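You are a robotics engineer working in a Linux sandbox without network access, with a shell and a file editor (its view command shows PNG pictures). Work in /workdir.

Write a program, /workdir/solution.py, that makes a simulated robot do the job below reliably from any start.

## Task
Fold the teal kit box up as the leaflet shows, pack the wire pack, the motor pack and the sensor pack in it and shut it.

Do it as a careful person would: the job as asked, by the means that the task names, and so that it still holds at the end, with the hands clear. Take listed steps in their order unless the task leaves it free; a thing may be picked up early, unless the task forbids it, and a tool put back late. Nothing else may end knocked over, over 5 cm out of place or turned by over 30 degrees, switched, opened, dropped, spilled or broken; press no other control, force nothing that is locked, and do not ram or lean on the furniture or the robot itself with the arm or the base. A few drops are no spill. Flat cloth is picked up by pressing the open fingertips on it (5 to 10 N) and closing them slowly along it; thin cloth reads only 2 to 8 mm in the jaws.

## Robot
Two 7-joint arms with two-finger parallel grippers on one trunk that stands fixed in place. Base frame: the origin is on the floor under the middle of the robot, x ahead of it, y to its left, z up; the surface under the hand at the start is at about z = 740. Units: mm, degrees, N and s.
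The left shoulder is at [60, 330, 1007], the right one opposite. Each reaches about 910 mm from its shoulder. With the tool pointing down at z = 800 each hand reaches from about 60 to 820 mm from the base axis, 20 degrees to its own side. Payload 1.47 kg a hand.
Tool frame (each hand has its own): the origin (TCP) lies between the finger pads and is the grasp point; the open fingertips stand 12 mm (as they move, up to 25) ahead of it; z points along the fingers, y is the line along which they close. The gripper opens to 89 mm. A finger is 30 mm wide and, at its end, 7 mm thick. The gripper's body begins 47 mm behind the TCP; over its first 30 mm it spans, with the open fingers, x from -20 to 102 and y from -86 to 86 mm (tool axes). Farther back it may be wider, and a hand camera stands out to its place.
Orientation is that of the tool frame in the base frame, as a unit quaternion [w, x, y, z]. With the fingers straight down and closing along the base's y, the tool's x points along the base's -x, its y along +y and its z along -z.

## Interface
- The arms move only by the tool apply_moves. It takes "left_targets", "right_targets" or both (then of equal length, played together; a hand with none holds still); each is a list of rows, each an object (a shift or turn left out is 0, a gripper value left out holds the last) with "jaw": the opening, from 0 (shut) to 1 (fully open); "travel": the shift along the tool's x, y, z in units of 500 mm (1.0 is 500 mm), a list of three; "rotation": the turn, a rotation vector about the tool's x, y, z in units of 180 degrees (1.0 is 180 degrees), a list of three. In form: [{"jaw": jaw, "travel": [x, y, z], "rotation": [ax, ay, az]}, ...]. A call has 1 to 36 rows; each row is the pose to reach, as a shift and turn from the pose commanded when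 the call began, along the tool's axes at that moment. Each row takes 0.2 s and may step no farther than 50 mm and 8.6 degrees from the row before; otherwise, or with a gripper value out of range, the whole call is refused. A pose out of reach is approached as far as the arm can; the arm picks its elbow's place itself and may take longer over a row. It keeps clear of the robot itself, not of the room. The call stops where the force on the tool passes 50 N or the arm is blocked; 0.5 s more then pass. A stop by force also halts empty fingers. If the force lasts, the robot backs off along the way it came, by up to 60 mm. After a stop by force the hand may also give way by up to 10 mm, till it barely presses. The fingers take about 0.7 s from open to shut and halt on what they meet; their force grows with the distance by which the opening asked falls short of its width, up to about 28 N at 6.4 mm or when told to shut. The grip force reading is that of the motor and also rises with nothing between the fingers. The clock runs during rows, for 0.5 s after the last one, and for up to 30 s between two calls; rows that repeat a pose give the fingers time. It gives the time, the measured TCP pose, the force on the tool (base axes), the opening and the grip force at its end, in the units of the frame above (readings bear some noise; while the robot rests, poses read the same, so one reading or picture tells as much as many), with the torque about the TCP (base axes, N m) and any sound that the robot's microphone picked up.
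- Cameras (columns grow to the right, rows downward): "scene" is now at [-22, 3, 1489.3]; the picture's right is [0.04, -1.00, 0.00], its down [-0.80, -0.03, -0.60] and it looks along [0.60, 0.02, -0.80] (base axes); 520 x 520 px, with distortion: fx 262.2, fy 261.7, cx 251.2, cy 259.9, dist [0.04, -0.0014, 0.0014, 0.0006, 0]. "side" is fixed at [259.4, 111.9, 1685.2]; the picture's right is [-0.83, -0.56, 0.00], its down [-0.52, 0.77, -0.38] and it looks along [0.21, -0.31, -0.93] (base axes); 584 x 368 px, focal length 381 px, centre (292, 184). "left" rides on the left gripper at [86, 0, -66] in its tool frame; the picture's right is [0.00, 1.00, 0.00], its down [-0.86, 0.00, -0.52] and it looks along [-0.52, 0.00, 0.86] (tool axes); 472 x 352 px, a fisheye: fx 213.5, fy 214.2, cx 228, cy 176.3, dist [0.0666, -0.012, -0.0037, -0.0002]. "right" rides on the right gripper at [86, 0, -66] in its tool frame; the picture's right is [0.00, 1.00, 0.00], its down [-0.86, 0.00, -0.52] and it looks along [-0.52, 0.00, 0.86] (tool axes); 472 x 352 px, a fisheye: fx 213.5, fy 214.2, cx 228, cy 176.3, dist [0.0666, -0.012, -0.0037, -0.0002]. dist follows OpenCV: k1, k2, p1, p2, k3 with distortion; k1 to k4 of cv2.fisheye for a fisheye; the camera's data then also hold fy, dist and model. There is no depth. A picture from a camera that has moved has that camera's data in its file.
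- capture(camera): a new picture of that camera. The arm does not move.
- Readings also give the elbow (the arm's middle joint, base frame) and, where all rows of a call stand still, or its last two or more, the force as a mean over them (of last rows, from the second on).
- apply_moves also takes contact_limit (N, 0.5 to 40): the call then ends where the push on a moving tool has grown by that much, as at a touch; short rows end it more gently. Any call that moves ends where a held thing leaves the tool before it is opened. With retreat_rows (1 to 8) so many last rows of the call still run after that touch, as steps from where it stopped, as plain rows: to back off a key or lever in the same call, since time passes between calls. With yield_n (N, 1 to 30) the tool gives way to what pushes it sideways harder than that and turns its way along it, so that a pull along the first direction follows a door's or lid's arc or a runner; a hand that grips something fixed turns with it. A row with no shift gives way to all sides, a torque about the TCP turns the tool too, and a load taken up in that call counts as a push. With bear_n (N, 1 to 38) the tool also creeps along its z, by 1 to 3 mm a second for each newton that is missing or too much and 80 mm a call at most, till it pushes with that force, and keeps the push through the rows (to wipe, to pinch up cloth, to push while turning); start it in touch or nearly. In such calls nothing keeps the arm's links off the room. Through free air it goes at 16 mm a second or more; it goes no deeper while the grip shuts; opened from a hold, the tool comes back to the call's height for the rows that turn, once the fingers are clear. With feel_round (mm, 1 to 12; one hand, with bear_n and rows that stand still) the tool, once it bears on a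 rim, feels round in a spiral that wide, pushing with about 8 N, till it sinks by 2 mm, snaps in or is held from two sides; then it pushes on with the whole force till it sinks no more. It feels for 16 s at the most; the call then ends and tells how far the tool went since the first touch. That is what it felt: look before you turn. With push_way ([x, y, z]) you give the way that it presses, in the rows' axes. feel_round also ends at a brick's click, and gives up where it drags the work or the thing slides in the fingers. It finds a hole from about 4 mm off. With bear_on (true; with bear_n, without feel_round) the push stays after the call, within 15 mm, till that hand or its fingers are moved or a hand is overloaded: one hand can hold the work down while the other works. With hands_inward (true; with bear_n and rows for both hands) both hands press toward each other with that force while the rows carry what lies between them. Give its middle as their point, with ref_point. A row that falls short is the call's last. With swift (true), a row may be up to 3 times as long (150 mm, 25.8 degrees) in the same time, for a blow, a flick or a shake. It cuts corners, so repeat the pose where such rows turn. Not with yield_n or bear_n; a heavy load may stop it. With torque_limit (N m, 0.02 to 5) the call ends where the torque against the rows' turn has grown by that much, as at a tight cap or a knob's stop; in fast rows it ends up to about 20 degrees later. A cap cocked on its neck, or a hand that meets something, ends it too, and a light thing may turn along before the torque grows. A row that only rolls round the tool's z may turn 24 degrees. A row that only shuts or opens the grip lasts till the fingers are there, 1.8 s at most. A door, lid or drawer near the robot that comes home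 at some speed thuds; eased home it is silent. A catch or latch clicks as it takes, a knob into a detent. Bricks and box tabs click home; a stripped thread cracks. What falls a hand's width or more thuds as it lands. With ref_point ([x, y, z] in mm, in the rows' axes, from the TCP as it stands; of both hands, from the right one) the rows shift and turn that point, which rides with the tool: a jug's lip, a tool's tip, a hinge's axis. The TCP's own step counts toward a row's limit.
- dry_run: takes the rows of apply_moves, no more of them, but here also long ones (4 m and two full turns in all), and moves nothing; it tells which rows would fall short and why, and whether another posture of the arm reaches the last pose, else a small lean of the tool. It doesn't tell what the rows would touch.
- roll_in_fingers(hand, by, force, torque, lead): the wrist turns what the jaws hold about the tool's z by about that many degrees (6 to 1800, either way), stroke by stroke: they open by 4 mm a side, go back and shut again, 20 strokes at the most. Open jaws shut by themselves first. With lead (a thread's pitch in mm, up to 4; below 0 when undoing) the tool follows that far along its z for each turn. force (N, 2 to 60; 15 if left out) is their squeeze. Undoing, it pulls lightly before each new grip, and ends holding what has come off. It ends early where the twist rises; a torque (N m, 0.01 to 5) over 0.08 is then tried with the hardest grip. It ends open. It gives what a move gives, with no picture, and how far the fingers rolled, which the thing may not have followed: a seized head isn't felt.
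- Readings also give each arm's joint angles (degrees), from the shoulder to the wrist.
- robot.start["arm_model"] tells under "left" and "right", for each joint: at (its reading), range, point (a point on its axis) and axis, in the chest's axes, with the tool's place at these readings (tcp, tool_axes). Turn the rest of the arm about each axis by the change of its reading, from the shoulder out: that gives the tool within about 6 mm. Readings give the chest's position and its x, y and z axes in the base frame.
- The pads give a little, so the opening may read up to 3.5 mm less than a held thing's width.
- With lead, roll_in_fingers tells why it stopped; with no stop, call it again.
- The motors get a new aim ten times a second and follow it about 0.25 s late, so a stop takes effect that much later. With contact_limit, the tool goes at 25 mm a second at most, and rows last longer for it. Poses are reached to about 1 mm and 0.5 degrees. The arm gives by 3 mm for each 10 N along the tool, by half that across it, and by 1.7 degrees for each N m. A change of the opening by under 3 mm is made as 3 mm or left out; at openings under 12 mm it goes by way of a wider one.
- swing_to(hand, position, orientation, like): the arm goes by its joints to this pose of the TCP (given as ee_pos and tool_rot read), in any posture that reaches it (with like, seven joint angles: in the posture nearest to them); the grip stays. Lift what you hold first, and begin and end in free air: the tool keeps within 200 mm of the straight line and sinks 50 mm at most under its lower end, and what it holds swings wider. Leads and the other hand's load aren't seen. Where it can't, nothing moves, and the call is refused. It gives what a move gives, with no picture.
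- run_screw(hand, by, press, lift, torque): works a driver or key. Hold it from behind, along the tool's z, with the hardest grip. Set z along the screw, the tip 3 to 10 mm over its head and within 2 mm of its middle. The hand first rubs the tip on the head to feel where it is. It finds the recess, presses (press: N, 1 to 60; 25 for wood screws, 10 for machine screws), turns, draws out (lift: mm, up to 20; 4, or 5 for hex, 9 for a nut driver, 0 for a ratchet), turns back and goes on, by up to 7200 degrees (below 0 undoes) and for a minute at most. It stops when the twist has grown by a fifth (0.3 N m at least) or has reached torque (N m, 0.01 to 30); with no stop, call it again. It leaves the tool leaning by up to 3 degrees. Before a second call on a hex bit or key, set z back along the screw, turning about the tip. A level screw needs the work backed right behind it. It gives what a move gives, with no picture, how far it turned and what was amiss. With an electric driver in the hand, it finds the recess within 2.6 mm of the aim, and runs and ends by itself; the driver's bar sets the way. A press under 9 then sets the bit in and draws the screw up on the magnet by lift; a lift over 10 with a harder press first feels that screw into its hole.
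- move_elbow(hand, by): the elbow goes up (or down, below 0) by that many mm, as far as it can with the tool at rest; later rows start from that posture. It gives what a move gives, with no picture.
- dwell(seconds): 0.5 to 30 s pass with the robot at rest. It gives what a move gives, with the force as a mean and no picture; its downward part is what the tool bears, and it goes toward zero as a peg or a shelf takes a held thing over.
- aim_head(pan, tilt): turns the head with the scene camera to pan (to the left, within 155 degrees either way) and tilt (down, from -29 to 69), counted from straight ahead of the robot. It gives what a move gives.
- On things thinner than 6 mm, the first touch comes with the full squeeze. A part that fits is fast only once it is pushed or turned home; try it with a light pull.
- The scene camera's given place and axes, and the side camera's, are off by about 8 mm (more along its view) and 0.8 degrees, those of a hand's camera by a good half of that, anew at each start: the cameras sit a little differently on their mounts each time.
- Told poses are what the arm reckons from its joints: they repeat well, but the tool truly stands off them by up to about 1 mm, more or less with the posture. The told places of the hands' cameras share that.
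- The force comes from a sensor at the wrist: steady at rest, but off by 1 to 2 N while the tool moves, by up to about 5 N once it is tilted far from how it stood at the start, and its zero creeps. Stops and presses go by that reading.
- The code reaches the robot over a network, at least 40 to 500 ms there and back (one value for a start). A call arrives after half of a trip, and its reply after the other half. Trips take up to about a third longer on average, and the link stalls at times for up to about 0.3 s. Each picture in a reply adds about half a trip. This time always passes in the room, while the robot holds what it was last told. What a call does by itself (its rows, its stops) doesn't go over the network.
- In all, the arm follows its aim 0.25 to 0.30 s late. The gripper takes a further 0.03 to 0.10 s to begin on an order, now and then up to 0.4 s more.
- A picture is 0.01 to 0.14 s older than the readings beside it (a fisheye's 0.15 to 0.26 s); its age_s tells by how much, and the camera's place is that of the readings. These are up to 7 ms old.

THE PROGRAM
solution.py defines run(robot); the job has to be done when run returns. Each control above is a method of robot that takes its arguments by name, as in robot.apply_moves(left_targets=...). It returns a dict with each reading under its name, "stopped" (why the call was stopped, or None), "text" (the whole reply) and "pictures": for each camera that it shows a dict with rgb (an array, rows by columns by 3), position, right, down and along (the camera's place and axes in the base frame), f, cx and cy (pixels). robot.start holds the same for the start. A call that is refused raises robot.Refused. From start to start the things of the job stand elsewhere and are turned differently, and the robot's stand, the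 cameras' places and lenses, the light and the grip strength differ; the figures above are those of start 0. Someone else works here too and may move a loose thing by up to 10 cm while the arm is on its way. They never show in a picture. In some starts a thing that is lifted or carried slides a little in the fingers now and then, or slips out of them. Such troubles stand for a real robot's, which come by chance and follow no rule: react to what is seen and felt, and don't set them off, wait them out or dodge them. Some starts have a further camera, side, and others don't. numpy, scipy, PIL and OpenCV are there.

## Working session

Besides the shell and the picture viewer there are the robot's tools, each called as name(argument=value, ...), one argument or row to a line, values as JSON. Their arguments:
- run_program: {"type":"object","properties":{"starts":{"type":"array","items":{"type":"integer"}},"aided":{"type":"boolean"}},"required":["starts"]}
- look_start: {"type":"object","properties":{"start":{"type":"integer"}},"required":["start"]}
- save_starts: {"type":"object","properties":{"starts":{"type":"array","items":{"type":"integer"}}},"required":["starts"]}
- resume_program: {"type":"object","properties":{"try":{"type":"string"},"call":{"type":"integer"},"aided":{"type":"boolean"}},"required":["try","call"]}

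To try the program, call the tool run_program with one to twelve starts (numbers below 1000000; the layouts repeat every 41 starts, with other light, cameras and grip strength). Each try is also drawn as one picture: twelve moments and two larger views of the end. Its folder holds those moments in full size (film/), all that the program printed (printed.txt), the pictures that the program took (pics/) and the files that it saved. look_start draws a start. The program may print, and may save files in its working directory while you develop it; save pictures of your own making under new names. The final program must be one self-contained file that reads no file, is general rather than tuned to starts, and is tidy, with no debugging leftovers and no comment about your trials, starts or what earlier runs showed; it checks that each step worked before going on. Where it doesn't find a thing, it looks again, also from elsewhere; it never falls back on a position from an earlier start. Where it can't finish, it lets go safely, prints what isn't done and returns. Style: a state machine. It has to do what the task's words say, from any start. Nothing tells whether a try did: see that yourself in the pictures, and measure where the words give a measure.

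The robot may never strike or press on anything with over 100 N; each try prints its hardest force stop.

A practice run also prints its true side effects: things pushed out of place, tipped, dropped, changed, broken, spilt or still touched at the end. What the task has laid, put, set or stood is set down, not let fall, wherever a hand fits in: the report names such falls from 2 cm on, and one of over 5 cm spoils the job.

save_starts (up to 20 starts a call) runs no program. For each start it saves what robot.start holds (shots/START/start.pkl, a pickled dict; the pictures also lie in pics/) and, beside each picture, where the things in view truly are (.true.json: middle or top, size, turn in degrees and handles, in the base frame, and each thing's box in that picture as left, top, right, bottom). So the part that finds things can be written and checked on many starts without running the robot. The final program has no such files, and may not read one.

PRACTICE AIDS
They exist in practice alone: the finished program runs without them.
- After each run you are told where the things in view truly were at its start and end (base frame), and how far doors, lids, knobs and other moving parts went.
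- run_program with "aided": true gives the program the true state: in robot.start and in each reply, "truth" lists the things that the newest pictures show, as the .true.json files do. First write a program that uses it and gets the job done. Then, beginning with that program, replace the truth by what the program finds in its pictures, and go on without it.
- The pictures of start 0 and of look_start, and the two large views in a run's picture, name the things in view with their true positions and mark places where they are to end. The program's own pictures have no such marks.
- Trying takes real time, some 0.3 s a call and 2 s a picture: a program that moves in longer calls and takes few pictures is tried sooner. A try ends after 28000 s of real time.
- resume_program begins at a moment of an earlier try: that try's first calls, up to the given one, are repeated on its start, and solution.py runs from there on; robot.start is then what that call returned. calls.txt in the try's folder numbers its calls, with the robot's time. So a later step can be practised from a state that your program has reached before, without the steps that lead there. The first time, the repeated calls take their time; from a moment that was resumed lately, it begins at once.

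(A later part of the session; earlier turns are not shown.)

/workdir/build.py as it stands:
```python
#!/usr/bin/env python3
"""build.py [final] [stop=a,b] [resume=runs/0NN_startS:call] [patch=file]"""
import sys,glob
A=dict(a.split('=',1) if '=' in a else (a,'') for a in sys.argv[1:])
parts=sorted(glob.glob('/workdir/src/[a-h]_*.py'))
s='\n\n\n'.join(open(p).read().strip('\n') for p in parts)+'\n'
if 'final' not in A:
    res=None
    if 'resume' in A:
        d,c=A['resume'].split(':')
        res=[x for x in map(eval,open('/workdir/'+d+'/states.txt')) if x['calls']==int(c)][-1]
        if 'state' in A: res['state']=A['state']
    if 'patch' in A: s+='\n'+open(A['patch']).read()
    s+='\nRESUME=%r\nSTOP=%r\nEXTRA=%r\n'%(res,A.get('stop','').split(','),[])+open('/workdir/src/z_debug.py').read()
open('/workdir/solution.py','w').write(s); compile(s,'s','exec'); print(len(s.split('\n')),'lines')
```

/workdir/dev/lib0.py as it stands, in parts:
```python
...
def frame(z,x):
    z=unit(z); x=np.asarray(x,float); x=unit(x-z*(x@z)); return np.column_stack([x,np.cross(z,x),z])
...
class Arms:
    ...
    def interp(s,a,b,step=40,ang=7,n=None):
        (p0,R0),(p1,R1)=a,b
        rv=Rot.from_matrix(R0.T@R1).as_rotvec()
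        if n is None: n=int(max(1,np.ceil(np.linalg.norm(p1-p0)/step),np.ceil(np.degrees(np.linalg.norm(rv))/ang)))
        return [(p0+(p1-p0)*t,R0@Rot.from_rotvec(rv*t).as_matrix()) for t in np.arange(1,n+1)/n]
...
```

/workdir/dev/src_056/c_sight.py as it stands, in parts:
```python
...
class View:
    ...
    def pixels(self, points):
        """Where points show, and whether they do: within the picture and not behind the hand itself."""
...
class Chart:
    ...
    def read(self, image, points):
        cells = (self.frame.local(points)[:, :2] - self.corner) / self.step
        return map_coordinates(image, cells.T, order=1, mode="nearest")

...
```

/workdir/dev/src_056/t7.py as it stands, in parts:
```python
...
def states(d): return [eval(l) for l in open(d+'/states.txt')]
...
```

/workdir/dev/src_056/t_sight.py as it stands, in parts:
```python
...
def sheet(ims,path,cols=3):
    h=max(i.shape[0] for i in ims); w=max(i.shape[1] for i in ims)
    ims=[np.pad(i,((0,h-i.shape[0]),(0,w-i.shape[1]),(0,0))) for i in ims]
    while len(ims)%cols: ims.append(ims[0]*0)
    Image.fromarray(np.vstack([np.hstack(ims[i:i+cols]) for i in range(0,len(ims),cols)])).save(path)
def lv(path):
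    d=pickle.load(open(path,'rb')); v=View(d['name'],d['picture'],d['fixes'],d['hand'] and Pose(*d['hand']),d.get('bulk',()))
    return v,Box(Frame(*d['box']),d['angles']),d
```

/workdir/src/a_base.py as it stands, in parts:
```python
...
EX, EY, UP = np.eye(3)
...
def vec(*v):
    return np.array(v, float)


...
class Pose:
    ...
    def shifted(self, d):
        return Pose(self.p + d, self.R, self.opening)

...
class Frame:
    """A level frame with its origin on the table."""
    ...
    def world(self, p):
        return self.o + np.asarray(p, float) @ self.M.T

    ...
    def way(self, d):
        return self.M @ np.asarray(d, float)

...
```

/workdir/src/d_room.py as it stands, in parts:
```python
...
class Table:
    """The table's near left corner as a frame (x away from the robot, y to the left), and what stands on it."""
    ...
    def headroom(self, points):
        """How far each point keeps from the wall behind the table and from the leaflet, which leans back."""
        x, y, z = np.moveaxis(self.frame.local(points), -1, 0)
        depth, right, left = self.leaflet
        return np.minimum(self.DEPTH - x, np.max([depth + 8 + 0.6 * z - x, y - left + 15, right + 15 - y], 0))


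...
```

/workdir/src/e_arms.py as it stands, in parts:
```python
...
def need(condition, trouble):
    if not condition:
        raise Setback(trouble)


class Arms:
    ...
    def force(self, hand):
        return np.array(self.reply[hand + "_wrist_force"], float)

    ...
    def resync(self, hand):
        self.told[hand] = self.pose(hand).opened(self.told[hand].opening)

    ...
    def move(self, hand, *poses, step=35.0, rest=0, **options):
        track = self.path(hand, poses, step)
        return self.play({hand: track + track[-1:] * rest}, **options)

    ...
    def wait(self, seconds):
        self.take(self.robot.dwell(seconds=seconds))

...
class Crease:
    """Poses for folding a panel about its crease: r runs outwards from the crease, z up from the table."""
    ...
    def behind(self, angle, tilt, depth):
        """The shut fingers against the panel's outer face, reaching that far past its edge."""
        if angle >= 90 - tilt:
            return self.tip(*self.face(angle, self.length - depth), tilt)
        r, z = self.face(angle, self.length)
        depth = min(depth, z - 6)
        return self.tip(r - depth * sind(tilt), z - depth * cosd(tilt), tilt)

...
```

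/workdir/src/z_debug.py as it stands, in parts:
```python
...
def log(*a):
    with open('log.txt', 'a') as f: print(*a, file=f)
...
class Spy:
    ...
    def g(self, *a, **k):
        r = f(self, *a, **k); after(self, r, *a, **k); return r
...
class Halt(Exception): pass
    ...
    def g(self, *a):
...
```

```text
truly, at the start (base frame, mm): teal kit box middle [406.0, -171.0, 741.0], turned 178.0 degrees; wire pack middle [482.0, 66.0, 749.0], turned -66.0 degrees; teal kit box inside top [406.0, -173.0, 743.0], turned 178.0 degrees; motor pack middle [600.0, 105.0, 751.0], turned 123.0 degrees; sensor pack middle [630.0, 4.0, 749.0], turned 116.0 degrees; teal kit box back wall middle [403.0, -269.0, 741.0], turned to -0.0 degrees (shut 90.0, open 0.0); teal kit box left back ear middle [515.0, -271.0, 741.0], turned to 0.0 degrees (shut 90.0, open 0.0); teal kit box lid middle [400.0, -361.0, 741.0], turned to -0.0 degrees (shut 90.0, open 0.0); teal kit box left lid wing middle [502.0, -367.0, 741.0], turned to 0.0 degrees (shut 90.0, open 0.0); teal kit box left side middle [518.0, -175.0, 741.0], turned to -0.0 degrees (shut 90.0, open 0.0); teal kit box right back ear middle [291.0, -265.0, 741.0], turned to 0.0 degrees (shut 90.0, open 0.0); teal kit box right lid wing middle [299.0, -361.0, 741.0], turned to 0.0 degrees (shut 90.0, open 0.0); teal kit box lid flap middle [398.0, -448.0, 741.0], turned to 0.0 degrees (shut 90.0, open 0.0); teal kit box right side middle [294.0, -168.0, 741.0], turned to -0.0 degrees (shut 90.0, open 0.0); teal kit box front wall middle [409.0, -74.0, 741.0], turned to -0.0 degrees (shut 90.0, open 0.0); teal kit box left front ear middle [521.0, -77.0, 741.0], turned to -0.0 degrees (shut 90.0, open 0.0)
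truly, at the end (base frame, mm): teal kit box middle [456.0, -1.0, 741.0], turned -179.0 degrees; wire pack middle [409.0, -3.0, 752.0], turned -89.0 degrees; teal kit box inside top [456.0, -3.0, 743.0], turned -179.0 degrees; motor pack middle [456.0, -2.0, 754.0], turned -89.0 degrees; sensor pack middle [506.0, -3.0, 752.0], turned 91.0 degrees; teal kit box wall top middle [455.0, 67.0, 793.0], turned to 89.8 degrees (shut 90.0, open 0.0); teal kit box front wall middle [455.0, 70.0, 767.0], turned to 89.4 degrees (shut 90.0, open 0.0); teal kit box inner wall middle [455.0, 63.0, 767.0], turned to 89.4 degrees (shut 90.0, open 0.0); teal kit box lid flap middle [455.0, 59.0, 765.0], turned to 84.8 degrees (shut 90.0, open 0.0); teal kit box lid middle [456.0, -8.0, 789.0], turned to 94.9 degrees (shut 90.0, open 0.0); teal kit box right front ear middle [397.0, 66.0, 767.0], turned to 89.6 degrees (shut 90.0, open 0.0); teal kit box left front ear middle [512.0, 68.0, 767.0], turned to 89.6 degrees (shut 90.0, open 0.0); teal kit box right lid wing middle [374.0, -8.0, 770.0], turned to 89.2 degrees (shut 90.0, open 0.0); teal kit box left lid wing middle [538.0, -5.0, 770.0], turned to 88.8 degrees (shut 90.0, open 0.0); teal kit box right side middle [369.0, -3.0, 767.0], turned to 89.7 degrees (shut 90.0, open 0.0); teal kit box left side middle [543.0, 0.0, 767.0], turned to 89.7 degrees (shut 90.0, open 0.0)
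truly, parts that move: teal kit box back wall turns from 90 (shut) to 0 (open) degrees: -0 at the start, -4.1 to 90.5 on the way, 87.7 at the end; teal kit box left back ear turns from 90 (shut) to 0 (open) degrees: 0 at the start, -33.6 to 144.6 on the way, 89.5 at the end; teal kit box lid turns from 90 (shut) to 0 (open) degrees: -0 at the start, -0.1 to 94.9 on the way, 94.9 at the end; teal kit box left lid wing turns from 90 (shut) to 0 (open) degrees: 0 at the start, 0 to 150.3 on the way, 88.8 at the end; teal kit box left side turns from 90 (shut) to 0 (open) degrees: -0 at the start, -0 to 148.1 on the way, 89.7 at the end; teal kit box right back ear turns from 90 (shut) to 0 (open) degrees: 0 at the start, -34.2 to 146.4 on the way, 89.5 at the end; teal kit box right lid wing turns from 90 (shut) to 0 (open) degrees: 0 at the start, 0 to 151.5 on the way, 89.2 at the end; teal kit box lid flap turns from 90 (shut) to 0 (open) degrees: 0 at the start, 0 to 109.5 on the way, 84.8 at the end
The box is folded, packed and shut.

start 173: the program ran to its end; ended at 1205 s after 523 calls; force stops 0; side effects: none; picture: runs/060_start173/film.png
truly, at the start (base frame, mm): teal kit box middle [404.0, -177.0, 741.0], turned 178.0 degrees; wire pack middle [427.0, 98.0, 749.0], turned -90.0 degrees; teal kit box inside top [404.0, -178.0, 743.0], turned 178.0 degrees; motor pack middle [547.0, 46.0, 751.0], turned -15.0 degrees; sensor pack middle [504.0, 175.0, 749.0], turned -49.0 degrees; teal kit box left side middle [516.0, -182.0, 741.0], turned to -0.0 degrees (shut 90.0, open 0.0); teal kit box left back ear middle [512.0, -278.0, 741.0], turned to 0.0 degrees (shut 90.0, open 0.0); teal kit box back wall middle [400.0, -274.0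, 741.0], turned to -0.0 degrees (shut 90.0, open 0.0); box leaflet middle [731.0, -172.0, 873.0], turned -90.0 degrees; teal kit box left front ear middle [520.0, -84.0, 741.0], turned to -0.0 degrees (shut 90.0, open 0.0); teal kit box left lid wing middle [497.0, -373.0, 741.0], turned to 0.0 degrees (shut 90.0, open 0.0); teal kit box lid middle [396.0, -366.0, 741.0], turned to -0.0 degrees (shut 90.0, open 0.0); teal kit box front wall middle [408.0, -80.0, 741.0], turned to -0.0 degrees (shut 90.0, open 0.0); teal kit box wall top middle [410.0, -51.0, 741.0], turned to -0.0 degrees (shut 90.0, open 0.0); teal kit box right side middle [292.0, -172.0, 741.0], turned to -0.0 degrees (shut 90.0, open 0.0); teal kit box right back ear middle [288.0, -269.0, 741.0], turned to 0.0 degrees (shut 90.0, open 0.0)
truly, at the end (base frame, mm): teal kit box middle [452.0, 0.0, 741.0], turned 180.0 degrees; wire pack middle [407.0, 2.0, 752.0], turned -91.0 degrees; teal kit box inside top [452.0, -2.0, 743.0], turned 180.0 degrees; motor pack middle [453.0, 1.0, 754.0], turned 90.0 degrees; sensor pack middle [501.0, 0.0, 752.0], turned -90.0 degrees; teal kit box wall top middle [452.0, 69.0, 793.0], turned to 85.8 degrees (shut 90.0, open 0.0); teal kit box front wall middle [452.0, 72.0, 767.0], turned to 89.5 degrees (shut 90.0, open 0.0); teal kit box inner wall middle [452.0, 65.0, 768.0], turned to 93.4 degrees (shut 90.0, open 0.0); teal kit box lid flap middle [452.0, 60.0, 766.0], turned to 85.1 degrees (shut 90.0, open 0.0); teal kit box lid middle [452.0, -7.0, 790.0], turned to 94.7 degrees (shut 90.0, open 0.0); teal kit box left front ear middle [510.0, 68.0, 767.0], turned to 89.6 degrees (shut 90.0, open 0.0); teal kit box right front ear middle [395.0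, 69.0, 767.0], turned to 89.6 degrees (shut 90.0, open 0.0); teal kit box left lid wing middle [534.0, -5.0, 770.0], turned to 89.2 degrees (shut 90.0, open 0.0); teal kit box right lid wing middle [370.0, -4.0, 770.0], turned to 88.6 degrees (shut 90.0, open 0.0); teal kit box left side middle [539.0, 0.0, 767.0], turned to 89.7 degrees (shut 90.0, open 0.0); teal kit box right side middle [365.0, 1.0, 767.0], turned to 89.7 degrees (shut 90.0, open 0.0)
truly, parts that move: teal kit box left side turns from 90 (shut) to 0 (open) degrees: -0 at the start, -0 to 148.2 on the way, 89.7 at the end; teal kit box left back ear turns from 90 (shut) to 0 (open) degrees: 0 at the start, -34 to 144 on the way, 89.6 at the end; teal kit box back wall turns from 90 (shut) to 0 (open) degrees: -0 at the start, -1.6 to 90.5 on the way, 87.7 at the end; teal kit box left front ear turns from 90 (shut) to 0 (open) degrees: -0 at the start, -34 to 146.3 on the way, 89.6 at the end; teal kit box left lid wing turns from 90 (shut) to 0 (open) degrees: 0 at the start, 0 to 150.8 on the way, 89.2 at the end; teal kit box lid turns from 90 (shut) to 0 (open) degrees: -0 at the start, -0.2 to 94.7 on the way, 94.7 at the end; teal kit box front wall turns from 90 (shut) to 0 (open) degrees: -0 at the start, -0.1 to 90.5 on the way, 89.5 at the end; teal kit box wall top turns from 90 (shut) to 0 (open) degrees: -0 at the start, -0 to 140.4 on the way, 85.8 at the end
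The box is folded, packed and shut.

start 197: the program ran to its end; ended at 1297 s after 553 calls; force stops 0; side effects: none; picture: runs/060_start197/film.png
truly, at the start (base frame, mm): teal kit box middle [441.0, -145.0, 741.0], turned 152.0 degrees; wire pack middle [684.0, 235.0, 749.0], turned 96.0 degrees; teal kit box inside top [440.0, -147.0, 743.0], turned 152.0 degrees; motor pack middle [422.0, 207.0, 751.0], turned -121.0 degrees; sensor pack middle [523.0, 256.0, 749.0], turned 116.0 degrees; teal kit box right side middle [342.0, -92.0, 741.0], turned to -0.0 degrees (shut 90.0, open 0.0); teal kit box right back ear middle [296.0, -177.0, 741.0], turned to 0.0 degrees (shut 90.0, open 0.0); teal kit box back wall middle [395.0, -231.0, 741.0], turned to -0.0 degrees (shut 90.0, open 0.0); teal kit box right front ear middle [389.0, -6.0, 741.0], turned to -0.0 degrees (shut 90.0, open 0.0); teal kit box front wall middle [487.0, -59.0, 741.0], turned to -0.0 degrees (shut 90.0, open 0.0); teal kit box inner wall middle [515.0, -9.0, 741.0], turned to -0.0 degrees (shut 90.0, open 0.0); teal kit box right lid wing middle [260.0, -266.0, 741.0], turned to 0.0 degrees (shut 90.0, open 0.0); teal kit box wall top middle [501.0, -34.0, 741.0], turned to -0.0 degrees (shut 90.0, open 0.0); teal kit box lid middle [351.0, -311.0, 741.0], turned to -0.0 degrees (shut 90.0, open 0.0); teal kit box left side middle [540.0, -198.0, 741.0], turned to -0.0 degrees (shut 90.0, open 0.0); teal kit box left back ear middle [493.0, -283.0, 741.0], turned to 0.0 degrees (shut 90.0, open 0.0)
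truly, at the end (base frame, mm): teal kit box middle [454.0, -1.0, 741.0], turned -180.0 degrees; wire pack middle [407.0, 1.0, 752.0], turned 91.0 degrees; teal kit box inside top [454.0, -2.0, 743.0], turned -180.0 degrees; motor pack middle [453.0, -2.0, 754.0], turned -89.0 degrees; sensor pack middle [504.0, 0.0, 752.0], turned 91.0 degrees; teal kit box wall top middle [454.0, 68.0, 793.0], turned to 84.8 degrees (shut 90.0, open 0.0); teal kit box front wall middle [454.0, 71.0, 767.0], turned to 89.5 degrees (shut 90.0, open 0.0); teal kit box inner wall middle [454.0, 64.0, 768.0], turned to 94.7 degrees (shut 90.0, open 0.0); teal kit box lid flap middle [454.0, 60.0, 765.0], turned to 84.3 degrees (shut 90.0, open 0.0); teal kit box lid middle [454.0, -8.0, 789.0], turned to 95.0 degrees (shut 90.0, open 0.0); teal kit box right front ear middle [397.0, 68.0, 767.0], turned to 89.6 degrees (shut 90.0, open 0.0); teal kit box left front ear middle [511.0, 68.0, 767.0], turned to 89.6 degrees (shut 90.0, open 0.0); teal kit box right lid wing middle [372.0, -6.0, 770.0], turned to 89.7 degrees (shut 90.0, open 0.0); teal kit box left lid wing middle [536.0, -5.0, 770.0], turned to 89.9 degrees (shut 90.0, open 0.0); teal kit box right side middle [367.0, -1.0, 767.0], turned to 89.7 degrees (shut 90.0, open 0.0); teal kit box left side middle [541.0, 0.0, 767.0], turned to 89.7 degrees (shut 90.0, open 0.0)
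truly, parts that move: teal kit box right side turns from 90 (shut) to 0 (open) degrees: -0 at the start, -0 to 155.9 on the way, 89.7 at the end; teal kit box right back ear turns from 90 (shut) to 0 (open) degrees: 0 at the start, -62.6 to 147.2 on the way, 89.6 at the end; teal kit box back wall turns from 90 (shut) to 0 (open) degrees: -0 at the start, -0.2 to 90.5 on the way, 87.7 at the end; teal kit box right front ear turns from 90 (shut) to 0 (open) degrees: -0 at the start, -62.6 to 147 on the way, 89.6 at the end; teal kit box front wall turns from 90 (shut) to 0 (open) degrees: -0 at the start, -0.2 to 90.7 on the way, 89.5 at the end; teal kit box inner wall turns from 90 (shut) to 0 (open) degrees: -0 at the start, -0 to 111.8 on the way, 94.7 at the end; teal kit box right lid wing turns from 90 (shut) to 0 (open) degrees: 0 at the start, 0 to 154.9 on the way, 89.7 at the end; teal kit box wall top turns from 90 (shut) to 0 (open) degrees: -0 at the start, -0 to 140.8 on the way, 84.8 at the end
The box is folded, packed and shut.

start 171: the program ran to its end; ended at 1290 s after 558 calls; force stops 0; side effects: none; picture: runs/060_start171/film.png
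truly, at the start (base frame, mm): teal kit box middle [366.0, -111.0, 741.0], turned 166.0 degrees; wire pack middle [467.0, 187.0, 749.0], turned 131.0 degrees; teal kit box inside top [366.0, -112.0, 743.0], turned 166.0 degrees; motor pack middle [567.0, 102.0, 751.0], turned 170.0 degrees; sensor pack middle [415.0, 94.0, 749.0], turned -172.0 degrees; teal kit box inner wall middle [403.0, 40.0, 741.0], turned to -0.0 degrees (shut 90.0, open 0.0); teal kit box wall top middle [396.0, 12.0, 741.0], turned to -0.0 degrees (shut 90.0, open 0.0); teal kit box front wall middle [389.0, -16.0, 741.0], turned to -0.0 degrees (shut 90.0, open 0.0); teal kit box back wall middle [343.0, -205.0, 741.0], turned to -0.0 degrees (shut 90.0, open 0.0); ceiling light key middle [739.0, 50.0, 1100.0], slid to -0.0 (shut 0.0, open 2.0); teal kit box left side middle [475.0, -137.0, 741.0], turned to -0.0 degrees (shut 90.0, open 0.0); teal kit box right side middle [257.0, -84.0, 741.0], turned to -0.0 degrees (shut 90.0, open 0.0); teal kit box left back ear middle [452.0, -231.0, 741.0], turned to 0.0 degrees (shut 90.0, open 0.0); teal kit box right front ear middle [280.0, 11.0, 741.0], turned to -0.0 degrees (shut 90.0, open 0.0); teal kit box left front ear middle [498.0, -42.0, 741.0], turned to -0.0 degrees (shut 90.0, open 0.0); teal kit box right back ear middle [235.0, -178.0, 741.0], turned to 0.0 degrees (shut 90.0, open 0.0)
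truly, at the end (base frame, mm): teal kit box middle [385.0, -124.0, 741.0], turned 179.0 degrees; wire pack middle [339.0, -124.0, 752.0], turned -91.0 degrees; teal kit box inside top [385.0, -126.0, 743.0], turned 179.0 degrees; motor pack middle [385.0, -125.0, 754.0], turned -91.0 degrees; sensor pack middle [436.0, -126.0, 752.0], turned -91.0 degrees; teal kit box wall top middle [387.0, -56.0, 792.0], turned to 91.7 degrees (shut 90.0, open 0.0); teal kit box front wall middle [387.0, -53.0, 767.0], turned to 89.4 degrees (shut 90.0, open 0.0); teal kit box inner wall middle [386.0, -60.0, 767.0], turned to 87.5 degrees (shut 90.0, open 0.0); teal kit box lid flap middle [386.0, -64.0, 768.0], turned to 85.7 degrees (shut 90.0, open 0.0); teal kit box lid middle [385.0, -131.0, 791.0], turned to 94.1 degrees (shut 90.0, open 0.0); teal kit box left front ear middle [444.0, -57.0, 767.0], turned to 89.6 degrees (shut 90.0, open 0.0); teal kit box right front ear middle [329.0, -55.0, 767.0], turned to 89.6 degrees (shut 90.0, open 0.0); teal kit box left lid wing middle [467.0, -131.0, 771.0], turned to 89.9 degrees (shut 90.0, open 0.0); teal kit box right lid wing middle [303.0, -127.0, 771.0], turned to 89.0 degrees (shut 90.0, open 0.0); teal kit box left side middle [472.0, -126.0, 767.0], turned to 89.6 degrees (shut 90.0, open 0.0); teal kit box right side middle [299.0, -123.0, 767.0], turned to 89.6 degrees (shut 90.0, open 0.0)
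truly, parts that move: teal kit box inner wall turns from 90 (shut) to 0 (open) degrees: -0 at the start, -0 to 109.6 on the way, 87.5 at the end; teal kit box wall top turns from 90 (shut) to 0 (open) degrees: -0 at the start, -0 to 142.3 on the way, 91.7 at the end; teal kit box front wall turns from 90 (shut) to 0 (open) degrees: -0 at the start, -0.1 to 90.6 on the way, 89.4 at the end; teal kit box back wall turns from 90 (shut) to 0 (open) degrees: -0 at the start, -0.5 to 90.5 on the way, 87.6 at the end; ceiling light key slides from 0 (shut) to 2 (open) mm: -0 at the start, -0 to -0 on the way, -0 at the end; teal kit box left side turns from 90 (shut) to 0 (open) degrees: -0 at the start, -0 to 147 on the way, 89.6 at the end; teal kit box right side turns from 90 (shut) to 0 (open) degrees: -0 at the start, -0 to 146.1 on the way, 89.6 at the end; teal kit box left back ear turns from 90 (shut) to 0 (open) degrees: 0 at the start, -28.7 to 145 on the way, 89.4 at the end
The box is folded, packed and shut.
```

```bash
cd /workdir; ./L2 060 175 184 198 | cut -c1-420; for s in 175 184; do n=$(grep -o "SETBACK #[0-9]*" runs/060_start$s/log.txt | head -1 | cut -d'#' -f2); ./T 060_start$s $((n-6)) $((n+1)) 'NWG|FWG' b; done; n=$(grep -o "SETBACK #[0-9]*" runs/060_start198/log.txt | head -1 | cut -d'#' -f2); ./T 060_start198 $((n-8)) $((n+2)) 'NS|FS' b
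```

```text
== 060_start175:  survey#0 librate#6 z739.3 err(0.2 0.8 -0.1)  d_sides#32 slide (358 -179) [FS=88 FBE=-17 FFE=-21] pick:wL pick:mR slide (373 -44 0) [NS=89 NBE=-16 NFE=-16] rn_ears#162 [NS=86 FS=84] [NS=87 FS=84] l_front#210 [WT=83] e_sides#240 [NS=90 FS=89] k_front#258 <click, click> [FW=86] pack#304 pick:wL pick:mL pick:sL d_wings#348 slide (393 -24 -3) [NWG=91]
  SETBACK #425 there is no room beside the panel
 recover#425
  !#426 left row 6: arm would meet other arm; short by 13 mm and 0 degrees)
 [FWG=31] d_wings#437 [FWG=92] ld_flap#463 [FLAP=65] ise_lid#495 slide (418 -44 0) [BW=31 LID=4] hut_lid#527
  glance #530 err(0.1 3.2 0.1) ag0.73
 check#564
  look #568 (419 -37 -1) err(0.7 -0.8 -0.1) ag0.87 FLAP=90/85.0
END 1196s cpu 41s FW=89.5 WT=86.3 IW=93 BW=87.7 LID=94.7 FLAP=85 NS=89.7 NWG=89.6 NBE=89.6 NFE=89.6 FS=89.7 FWG=89.9 FBE=89.6 FFE=89.6
== 060_start184:  survey#0 librate#6 z739.9 err(0.5 1.4 -0.2)  d_sides#34 slide (468 -167) [FS=90 FBE=-19 FFE=-20] slide (458 -147 0) [NS=88 NBE=-15 NFE=-15] rn_ears#135 [NS=84 FS=83]
  glance #175 err(0.7 3.0 -0.0) ag0.87
 [NS=85 FS=87] l_front#185 [WT=83] e_sides#215 [NS=89 FS=90] k_front#233 <click, click> [FW=86] pack#281 pick:wL pick:mL pick:sR d_wings#325 slide (488 -12 0) [NWG=91]
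  SETBACK #404 there is no room beside the panel
 recover#404
  !#405 left row 4: arm would meet other arm; short by 21 mm and 0 degrees)
  look #416 (488 -12 0) err(0.9 0.4 -0.1) ag0.94 FWG=25/30.1
 d_wings#416 [FWG=91] ld_flap#443 [FLAP=63] ise_lid#476 [BW=31 LID=3] hut_lid#497
  glance #500 err(-0.7 3.5 -0.3) ag0.75
 check#535
  look #539 (489 -5 -0) err(0.8 0.9 -0.3) ag0.82 FLAP=90/85.2
END 1121s cpu 36s FW=89.5 WT=84.9 IW=94.4 BW=87.7 LID=94.5 FLAP=85.2 NS=89.7 NWG=89.5 NBE=89.6 NFE=89.6 FS=89.7 FWG=89.7 FBE=89.6 FFE=89.6
== 060_start198:  survey#0 librate#6 z740.3 err(1.0 0.7 0.0)  d_sides#33
  !#41 stopped in row 10 (right): arm was blocked (hand on something outside); 
  SETBACK #41 stopped in row 10 (right hand): the arm was blocked (hand on something outside); the commanded p
 recover#41 d_sides#51 [FS=91 FBE=-24 FFE=-25] pick:wL pick:sR pick:mR slide (406 -79 -3) [NS=88 NBE=-17 NFE=-16] rn_ears#192 [NS=85 FS=84] [NS=84 FS=84] l_front#242 [WT=83] e_sides#272 [NS=90 FS=92] k_front#290 <click, click> [FW=88] pack#342 pick:wL pick:mR pick:sL d_wings#386 slide (411 -4 0) [NWG=91] [FWG=91] ld_flap#474 [FLAP=65] ise_lid#508 [BW=31 LID=1] hut_lid#528 check#565
  look #569 (413 -2 1) err(0.4 -0.7 0.0) ag0.81 LID=88/94.7 FLAP=90/84.9
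END 1142s cpu 39s FW=89.5 WT=94.9 IW=84.3 BW=87.7 LID=94.7 FLAP=84.9 NS=89.8 NWG=88.9 NBE=89.5 NFE=89.6 FS=89.8 FWG=88 FBE=89.5 FFE=89.6
#419 R(87 -206 33) F(10 -1 6) o45 e-2 b(0 0 0) NWG=91 FWG=46
#420 R(81 -206 38) F(9 -2 8) o45 e-2 b(0 0 0) NWG=91 FWG=58
#421 R(73 -207 41) F(7 -1 9) o45 e-1 b(0 0 0) NWG=91 FWG=70
#422 R(91 -207 27) F(9 -1 7) o45 e-2 b(0 0 0) NWG=91 FWG=40
#423 R(116 -207 31) F(0 0 1) o43 e-3 b(0 0 0) NWG=91 FWG=33
#424 R(137 -207 33) F(0 0 1) o0 e-3 b(0 0 0) NWG=91 FWG=33
#425 R(137 -206 16) F(0 0 1) o0 e-4 b(0 0 0) NWG=91 FWG=33
#426 L(-60 -204 111) F(0 0 0) o0 e10 b(0 0 0) NWG=91 FWG=33
#398 R(88 -205 33) F(9 0 5) o46 e-1 b(-1 0 0) NWG=90 FWG=46
#399 R(81 -206 39) F(8 1 7) o46 e0 b(-1 0 0) NWG=90 FWG=57
#400 R(75 -205 42) F(8 0 9) o46 e-1 b(-1 0 0) NWG=90 FWG=68
#401 R(92 -205 29) F(8 0 6) o46 e0 b(-1 0 0) NWG=90 FWG=38
#402 R(118 -205 32) F(0 1 0) o44 e-1 b(-1 0 0) NWG=90 FWG=30
#403 R(141 -205 35) F(0 1 0) o0 e-1 b(-1 0 0) NWG=90 FWG=30
#404 R(139 -205 9) F(0 1 0) o0 e-1 b(-1 0 0) NWG=90 FWG=30
#405 L(-58 -204 57) F(0 0 0) o0 e13 b(-1 0 0) NWG=90 FWG=30
#34 L(-129 725 261) F(0 0 0) o40 e6 R(2 0 76) F(0 0 0) o0 e11 b(-1 -1 0) 
#35 R(1 0 13) F(0 0 0) o0 e8 b(-1 -1 0) 
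#36 R(1 0 10) F(0 0 0) o0 e8 b(-1 -1 0) 
#37 R(0 0 4) F(-1 -1 7) o0 e9 b(0 -1 0) 
#38 R(0 0 3) F(-4 -2 18) o0 e9 b(0 -1 0) 
#39 R(0 0 3) F(2 0 12) o0 e9 b(0 0 0) 
#40 R(0 0 3) F(0 1 12) o0 e9 b(0 0 0) 
#41 R(-2 -1 4) F(-1 0 4) o0 e11 b(-1 1 2) 
#42 R(-24 -2 150) F(0 0 0) o0 e14 b(-1 1 2) 
#43 L(-77 727 261) F(0 0 0) o40 e6 R(-23 -2 257) F(0 0 0) o0 e15 b(-1 1 2) 
```

```bash
cd /workdir && grep -o "calls': [0-9]*, 'state': '\(fold_wings\)'" runs/060_start184/states.txt; sed -n 401,406p runs/060_start184/calls.txt | cut -c1-200; sed -n 422,426p runs/060_start175/calls.txt | cut -c1-200; python3 - <<'E'
import re,glob
# how long does the guarded descent take, and where does it end, in the other folds
for d in sorted(glob.glob('/workdir/runs/060_*')):
    L=[l for l in open(d+'/trace.txt') if ' fold_wings ' in l]
    for a,b in zip(L,L[1:]):
        if re.search(r'R\(1[34]\d -20\d [23]\d\).* o0 ',a) and 'FWG' in a and re.search(r'R\(1[234]\d ',b): print(d[-3:],*[' '.join(x.split('|')[0].split()[2:]) for x in (a,b)],sep=' | ')
E
```

```text
calls': 325, 'state': 'fold_wings'
calls': 373, 'state': 'fold_wings'
calls': 416, 'state': 'fold_wings'
calls': 443, 'state': 'fold_wings'
401 826.4 s apply_moves
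402 828.4 s apply_moves
403 830.1 s apply_moves
404 832.2 s apply_moves
405 833.7 s apply_moves
406 835.9 s apply_moves
422 881.4 s apply_moves
423 882.7 s apply_moves
424 884.4 s apply_moves
425 886.2 s apply_moves
426 888.1 s apply_moves
164 | R(140 -204 35) F(0 1 -0) o0 e-3 | R(137 -204 7) F(0 1 -0) o0 e-2
168 | R(141 -205 35) F(0 0 -0) o0 e-3 | R(136 -204 6) F(0 0 -0) o0 e-3
171 | R(140 -204 34) F(-1 0 0) o0 e-10 | R(136 -205 6) F(-1 0 0) o0 e-10
173 | R(139 -203 34) F(-0 0 0) o0 e-2 | R(135 -202 6) F(-0 0 -0) o0 e-3
175 | R(137 -207 33) F(0 0 1) o0 e-3 | R(137 -206 16) F(0 0 1) o0 e-4
175 | R(138 -207 35) F(0 0 1) o0 e-4 | R(134 -207 6) F(0 -0 1) o0 e-4
177 | R(138 -204 34) F(-0 -0 0) o0 e-4 | R(135 -204 6) F(-0 -0 0) o0 e-5
184 | R(141 -205 35) F(-0 1 0) o0 e-1 | R(139 -205 9) F(-0 1 0) o0 e-1
184 | R(140 -205 35) F(-0 1 0) o0 e-1 | R(136 -205 6) F(0 1 0) o0 e-1
185 | R(139 -202 34) F(1 0 -1) o0 e-3 | R(135 -202 6) F(0 0 -1) o0 e-4
187 | R(141 -204 35) F(-0 -0 0) o0 e-2 | R(137 -204 7) F(0 -0 0) o0 e-2
195 | R(140 -205 33) F(-0 0 -0) o0 e-2 | R(137 -205 5) F(0 -0 0) o0 e-2
197 | R(140 -203 34) F(0 -1 -0) o0 e-2 | R(136 -203 6) F(0 -1 -0) o0 e-2
198 | R(140 -205 34) F(0 -0 0) o0 e-4 | R(136 -205 6) F(0 -0 -0) o0 e-4
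```

```bash
cd /workdir && python3 - <<'E'
exec(open('/workdir/src/t_sight.py').read())
import re
for d in sorted(glob.glob('runs/060*')):
    S=[eval(l) for l in open(d+'/states.txt')]; o=[]
    for a,b in zip(S,S[1:]):
        for nm,pt in (('far side',(0,0,0)),('far wing',(0,-205,0))):
          if a['state'] in('fold_sides','fold_wings') and a['job']['angles'][nm]<20 and b['job']['angles'][nm]>20:
            j=b['job']; t=Table.__new__(Table); t.frame=Frame(*j['table'][0]); t.leaflet=j['table'][1]; g=Frame(*j['box'])
            o.append('%s room %.0f %s'%(nm,150+t.headroom(g.world(vec(*pt)+EX*150)),b['state'][:3]))
    print(d[-3:],int(d[-3:])%41,np.round(t.leaflet),*o)
E
ls runs/060_start184/pics | tail -30 | tr '\n' ' '
```

```text
164 0 [ 324. -744. -276.] far side room 217 fol far wing room 167 fol
168 4 [ 360. -704. -224.] far side room 176 fol far wing room 174 fol
171 7 [ 320. -716. -256.] far side room 161 fol far wing room 164 fol
173 9 [ 324. -644. -176.] far side room 217 fol far wing room 168 fol
175 11 [ 348. -724. -224.] far side room 200 fol far wing room 167 rec
177 13 [ 336. -668. -196.] far side room 181 fol far wing room 167 fol
184 20 [ 364. -756. -212.] far side room 205 fol far wing room 171 rec
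185 21 [ 332. -724. -256.] far side room 210 fol far wing room 167 fol
187 23 [ 336. -708. -228.] far side room 199 fol far wing room 170 fol
195 31 [ 348. -772. -288.] far side room 202 fol far wing room 180 fol
197 33 [ 340. -728. -264.] far side room 181 fol far wing room 180 fol
198 34 [ 332. -716. -232.] far side room 196 fol far wing room 166 fol
464_scene.json 464_scene.png 466_left.json 466_left.png 467_right.json 467_right.png 482_right.json 482_right.png 494_left.json 494_left.png 495_right.json 495_right.png 506_right.json 506_right.png 528_left.json 528_left.png 529_right.json 529_right.png 539_right.json 539_right.png 550_left.json 550_left.png 551_right.json 551_right.png 554_left.json 554_left.png 594_left.json 594_left.png 595_right.json 595_right.png 
```

```bash
cd /workdir && cat > dev/p_tilt.py <<'E'
def _over(self, arms, hand, start, end, wait, tilts=(0, 20), depth=7):
    def at(angle):
        return self.behind(angle, np.interp(angle, [26, 110], tilts), np.interp(angle, [100, 135], [12, depth]))
    out = self.frame.way(self.out)
    arms.move(hand, at(start).shifted(out * 12 + UP * 28), rest=4)
    need(not arms.move(hand, at(start).shifted(out * 11), at(start).shifted(out * 8), rest=2, contact_limit=15), "no room")
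    for k in range(1, 14):
        if arms.move(hand, at(start).shifted(out * (8 + 3 * k)), contact_limit=3) or arms.force(hand) @ out < -2:
            log('  TOUCH at', 8 + 3 * k, arms.force(hand)); break
    arms.move(hand, at(start).shifted(out * 8), rest=2)
    arms.resync(hand)
    for a in np.linspace(start, end, 12): arms.move(hand, at(a), step=12)
    arms.wait(wait)
    back = 0.57 * end - 18
    arms.move(hand, *map(at, np.linspace(end, back, 7)[1:]), at(back).shifted(UP * 60), step=20)
Crease.overbend = _over
E
./build.py resume=runs/060_start184:373 stop=raise_lid patch=dev/p_tilt.py
```

```text
1875 lines
```

resume_program(
  try="060_start184",
  call=373,
  aided=true,
)

```text
start 184: the program ran to its end; ended at 1042 s after 162 calls; force stops 0; side effects: none; picture: runs/061_start184/film.png
truly, at the start (base frame, mm): teal kit box middle [487.0, -168.0, 741.0], turned -170.0 degrees; wire pack middle [357.0, 103.0, 749.0], turned 66.0 degrees; teal kit box inside top [487.0, -170.0, 743.0], turned -170.0 degrees; motor pack middle [658.0, 188.0, 751.0], turned 51.0 degrees; sensor pack middle [564.0, 83.0, 749.0], turned -42.0 degrees; teal kit box right back ear middle [394.0, -283.0, 741.0], turned to 0.0 degrees (shut 90.0, open 0.0); teal kit box right side middle [377.0, -187.0, 741.0], turned to -0.0 degrees (shut 90.0, open 0.0); teal kit box inner wall middle [460.0, -16.0, 741.0], turned to -0.0 degrees (shut 90.0, open 0.0); teal kit box back wall middle [504.0, -264.0, 741.0], turned to -0.0 degrees (shut 90.0, open 0.0); teal kit box wall top middle [465.0, -44.0, 741.0], turned to -0.0 degrees (shut 90.0, open 0.0); teal kit box right lid wing middle [421.0, -375.0, 741.0], turned to 0.0 degrees (shut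 90.0, open 0.0); teal kit box right front ear middle [360.0, -91.0, 741.0], turned to -0.0 degrees (shut 90.0, open 0.0); teal kit box lid middle [520.0, -354.0, 741.0], turned to -0.0 degrees (shut 90.0, open 0.0); teal kit box front wall middle [470.0, -72.0, 741.0], turned to -0.0 degrees (shut 90.0, open 0.0); teal kit box left front ear middle [581.0, -53.0, 741.0], turned to -0.0 degrees (shut 90.0, open 0.0); teal kit box left back ear middle [614.0, -244.0, 741.0], turned to 0.0 degrees (shut 90.0, open 0.0)
truly, at the end (base frame, mm): teal kit box middle [478.0, -11.0, 742.0], turned 177.0 degrees; wire pack middle [432.0, -8.0, 752.0], turned -92.0 degrees; teal kit box inside top [478.0, -12.0, 743.0], turned 177.0 degrees; motor pack middle [481.0, -11.0, 754.0], turned 87.0 degrees; sensor pack middle [529.0, -13.0, 752.0], turned -93.0 degrees; teal kit box wall top middle [481.0, 58.0, 793.0], turned to 84.6 degrees (shut 90.0, open 0.0); teal kit box front wall middle [481.0, 61.0, 767.0], turned to 89.5 degrees (shut 90.0, open 0.0); teal kit box inner wall middle [481.0, 54.0, 768.0], turned to 94.5 degrees (shut 90.0, open 0.0); teal kit box left front ear middle [538.0, 55.0, 767.0], turned to 89.6 degrees (shut 90.0, open 0.0); teal kit box right front ear middle [424.0, 60.0, 767.0], turned to 89.6 degrees (shut 90.0, open 0.0); teal kit box lid flap middle [465.0, -278.0, 759.0], turned to 55.4 degrees (shut 90.0, open 0.0); teal kit box right lid wing middle [387.0, -199.0, 761.0], turned to 90.2 degrees (shut 90.0, open 0.0); teal kit box left lid wing middle [549.0, -207.0, 761.0], turned to 93.4 degrees (shut 90.0, open 0.0); teal kit box lid middle [469.0, -200.0, 741.0], turned to 0.1 degrees (shut 90.0, open 0.0); teal kit box left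 side middle [564.0, -15.0, 767.0], turned to 89.9 degrees (shut 90.0, open 0.0); teal kit box right side middle [391.0, -7.0, 767.0], turned to 89.6 degrees (shut 90.0, open 0.0)
truly, parts that move: teal kit box right back ear turns from 90 (shut) to 0 (open) degrees: 0 at the start, -31.2 to 143.8 on the way, 80 at the end; teal kit box right side turns from 90 (shut) to 0 (open) degrees: -0 at the start, -0 to 147.5 on the way, 89.6 at the end; teal kit box inner wall turns from 90 (shut) to 0 (open) degrees: -0 at the start, -0 to 109.8 on the way, 94.5 at the end; teal kit box back wall turns from 90 (shut) to 0 (open) degrees: -0 at the start, -0.3 to 0.3 on the way, -0.1 at the end; teal kit box wall top turns from 90 (shut) to 0 (open) degrees: -0 at the start, -0 to 141.1 on the way, 84.6 at the end; teal kit box right lid wing turns from 90 (shut) to 0 (open) degrees: 0 at the start, 0 to 151.6 on the way, 90.2 at the end; teal kit box right front ear turns from 90 (shut) to 0 (open) degrees: -0 at the start, -31.3 to 145.1 on the way, 89.6 at the end; teal kit box lid turns from 90 (shut) to 0 (open) degrees: -0 at the start, -0.1 to 0.3 on the way, 0.1 at the end
```

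```bash
cd /workdir && grep -v "^   !" runs/061_start184/log.txt | cut -c1-150; awk '{n=substr($1,2)+0; if(n>=403&&n<=424) print}' runs/061_start184/trace.txt | sed 's/ j([^)]*)//g' | sed 's/ FW=.*NWG=[0-9]*//; s/ FS=.*FWG/ FWG/; s/ [NF][BF]E=[0-9]*//g' | cut -c1-100
```

```text
fold_wings #373 780s
  glance #388 err(1.3 -0.2 -0.2) ag0.92
  TOUCH at 17 [0.1 0.6 0.3]
  look #426 (479 -11 -3) err(1.5 -0.1 -0.2) ag0.93 FWG=67/66.9
  glance #441 err(0.3 -0.1 -0.3) ag0.91
  look #477 (478 -11 -3) err(0.5 -0.1 -0.0) ag0.95 FWG=94/93.4
fold_flap #477 959s
  glance #488 err(1.6 0.7 -0.1) ag0.88
  look #535 (479 -10 -3) err(1.2 0.4 -0.1) ag0.93 FLAP=55/55.4
END 1041s cpu 6s FW=89.5 WT=84.6 IW=94.5 BW=-0.1 LID=0.1 FLAP=55.4 NS=89.6 NWG=90.2 NBE=80 NFE=89.6 FS=89.9 FWG=93.4 FBE=81.3 FFE=89.6
#403 fold_wings R(137 -206 6) F(-0 1 0) o0 e-1 | b(-1 -0 0) NS=90 NWG=90 FWG=29
#404 fold_wings R(140 -206 6) F(-0 1 0) o0 e-1 | b(-1 -0 0) NS=90 NWG=90 FWG=29
#405 fold_wings R(143 -205 7) F(-1 1 1) o0 e-1 | b(-1 -0 0) NS=90 NWG=90 FWG=29
#406 fold_wings R(143 -207 6) F(0 1 0) o0 e-1 | b(-1 0 0) NS=90 NWG=90 FWG=29
#407 fold_wings R(137 -206 7) F(0 1 0) o0 e-1 | b(-1 0 0) NS=90 NWG=90 FWG=29
#408 fold_wings R(133 -205 9) F(3 0 1) o0 e-1 | b(-2 0 -0) NS=90 NWG=90 FWG=32
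#409 fold_wings R(127 -206 14) F(2 -0 0) o0 e-1 | b(-3 1 0) NS=90 NWG=90 FWG=42
#410 fold_wings R(121 -205 20) F(2 1 -0) o0 e-1 | b(-3 0 -0) NS=90 NWG=90 FWG=53
#411 fold_wings R(114 -206 26) F(3 -0 -0) o0 e-1 | T1 b(-3 0 -0) NS=90 NWG=90 FWG=62
#412 fold_wings R(106 -205 30) F(3 0 -0) o0 e-1 | T1 b(-3 0 -0) NS=90 NWG=90 FWG=72
#413 fold_wings R(100 -205 31) F(3 -0 -0) o0 e-1 | T1 b(-4 0 -0) NS=90 NWG=90 FWG=80
#414 fold_wings R(99 -204 31) F(2 -0 -0) o0 e-1 | T1 b(-7 1 -1) NS=90 NWG=90 FWG=80
#415 fold_wings R(99 -203 30) F(2 0 -0) o0 e-2 | b(-9 1 -2) IW=95 NS=90 NWG=90 FWG=81
#416 fold_wings R(96 -202 30) F(2 0 1) o0 e-1 | b(-11 1 -3) NS=90 NWG=90 FWG=86
#417 fold_wings R(89 -202 28) F(2 1 2) o0 e-1 | b(-11 1 -3) NS=90 NWG=90 FWG=96
#418 fold_wings R(84 -202 24) F(3 1 2) o0 e-2 | b(-11 1 -3) NS=90 NWG=90 FWG=104
#419 fold_wings R(80 -202 20) F(2 1 4) o0 e-2 | b(-11 1 -3) NS=90 NWG=90 FWG=114
#421 fold_wings R(126 -200 88) F(-0 1 -0) o0 e-1 | b(-11 1 -3) IW=95 NS=90 NWG=90 FWG=67
#422 fold_wings R(90 -371 129) F(-0 0 0) o0 e1 | b(-11 1 -3) IW=95 NS=90 NWG=90 FWG=67
#423 fold_wings L(-36 -208 103) F(1 -0 -0) o0 e14 | b(-11 1 -3) WT=84 NS=90 NWG=90 FWG=67
#424 fold_wings L(7 84 179) F(0 0 -0) o20 e1 R(21 -165 181) F(-1 0 -0) o21 e1 | b(-11 2 -3) FWG=67
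```

```bash
cd /workdir && python3 - <<'E'
exec(open('/workdir/src/t_sight.py').read())
ims=[]
for f in ('runs/061_start184/v0388.pkl','runs/061_start184/v0426.pkl'):
    v,b,d=lv(f); im=cv2.resize(np.asarray(v.picture['rgb']),None,fx=1.4,fy=1.4,interpolation=cv2.INTER_CUBIC)
    for x,c in ((652,(255,0,0)),(639,(0,0,255))):
        P=np.array([(x,y,740.) for y in range(-480,60,20)]); uv,ok=v.pixels(P)
        for p in uv[ok]: cv2.circle(im,tuple(np.round((p+0.5)*1.4-0.5).astype(int)),1,c,-1)
    ims.append(im)
sheet(ims,'v/foot.png',2)
E
```

```text
(no output)
```

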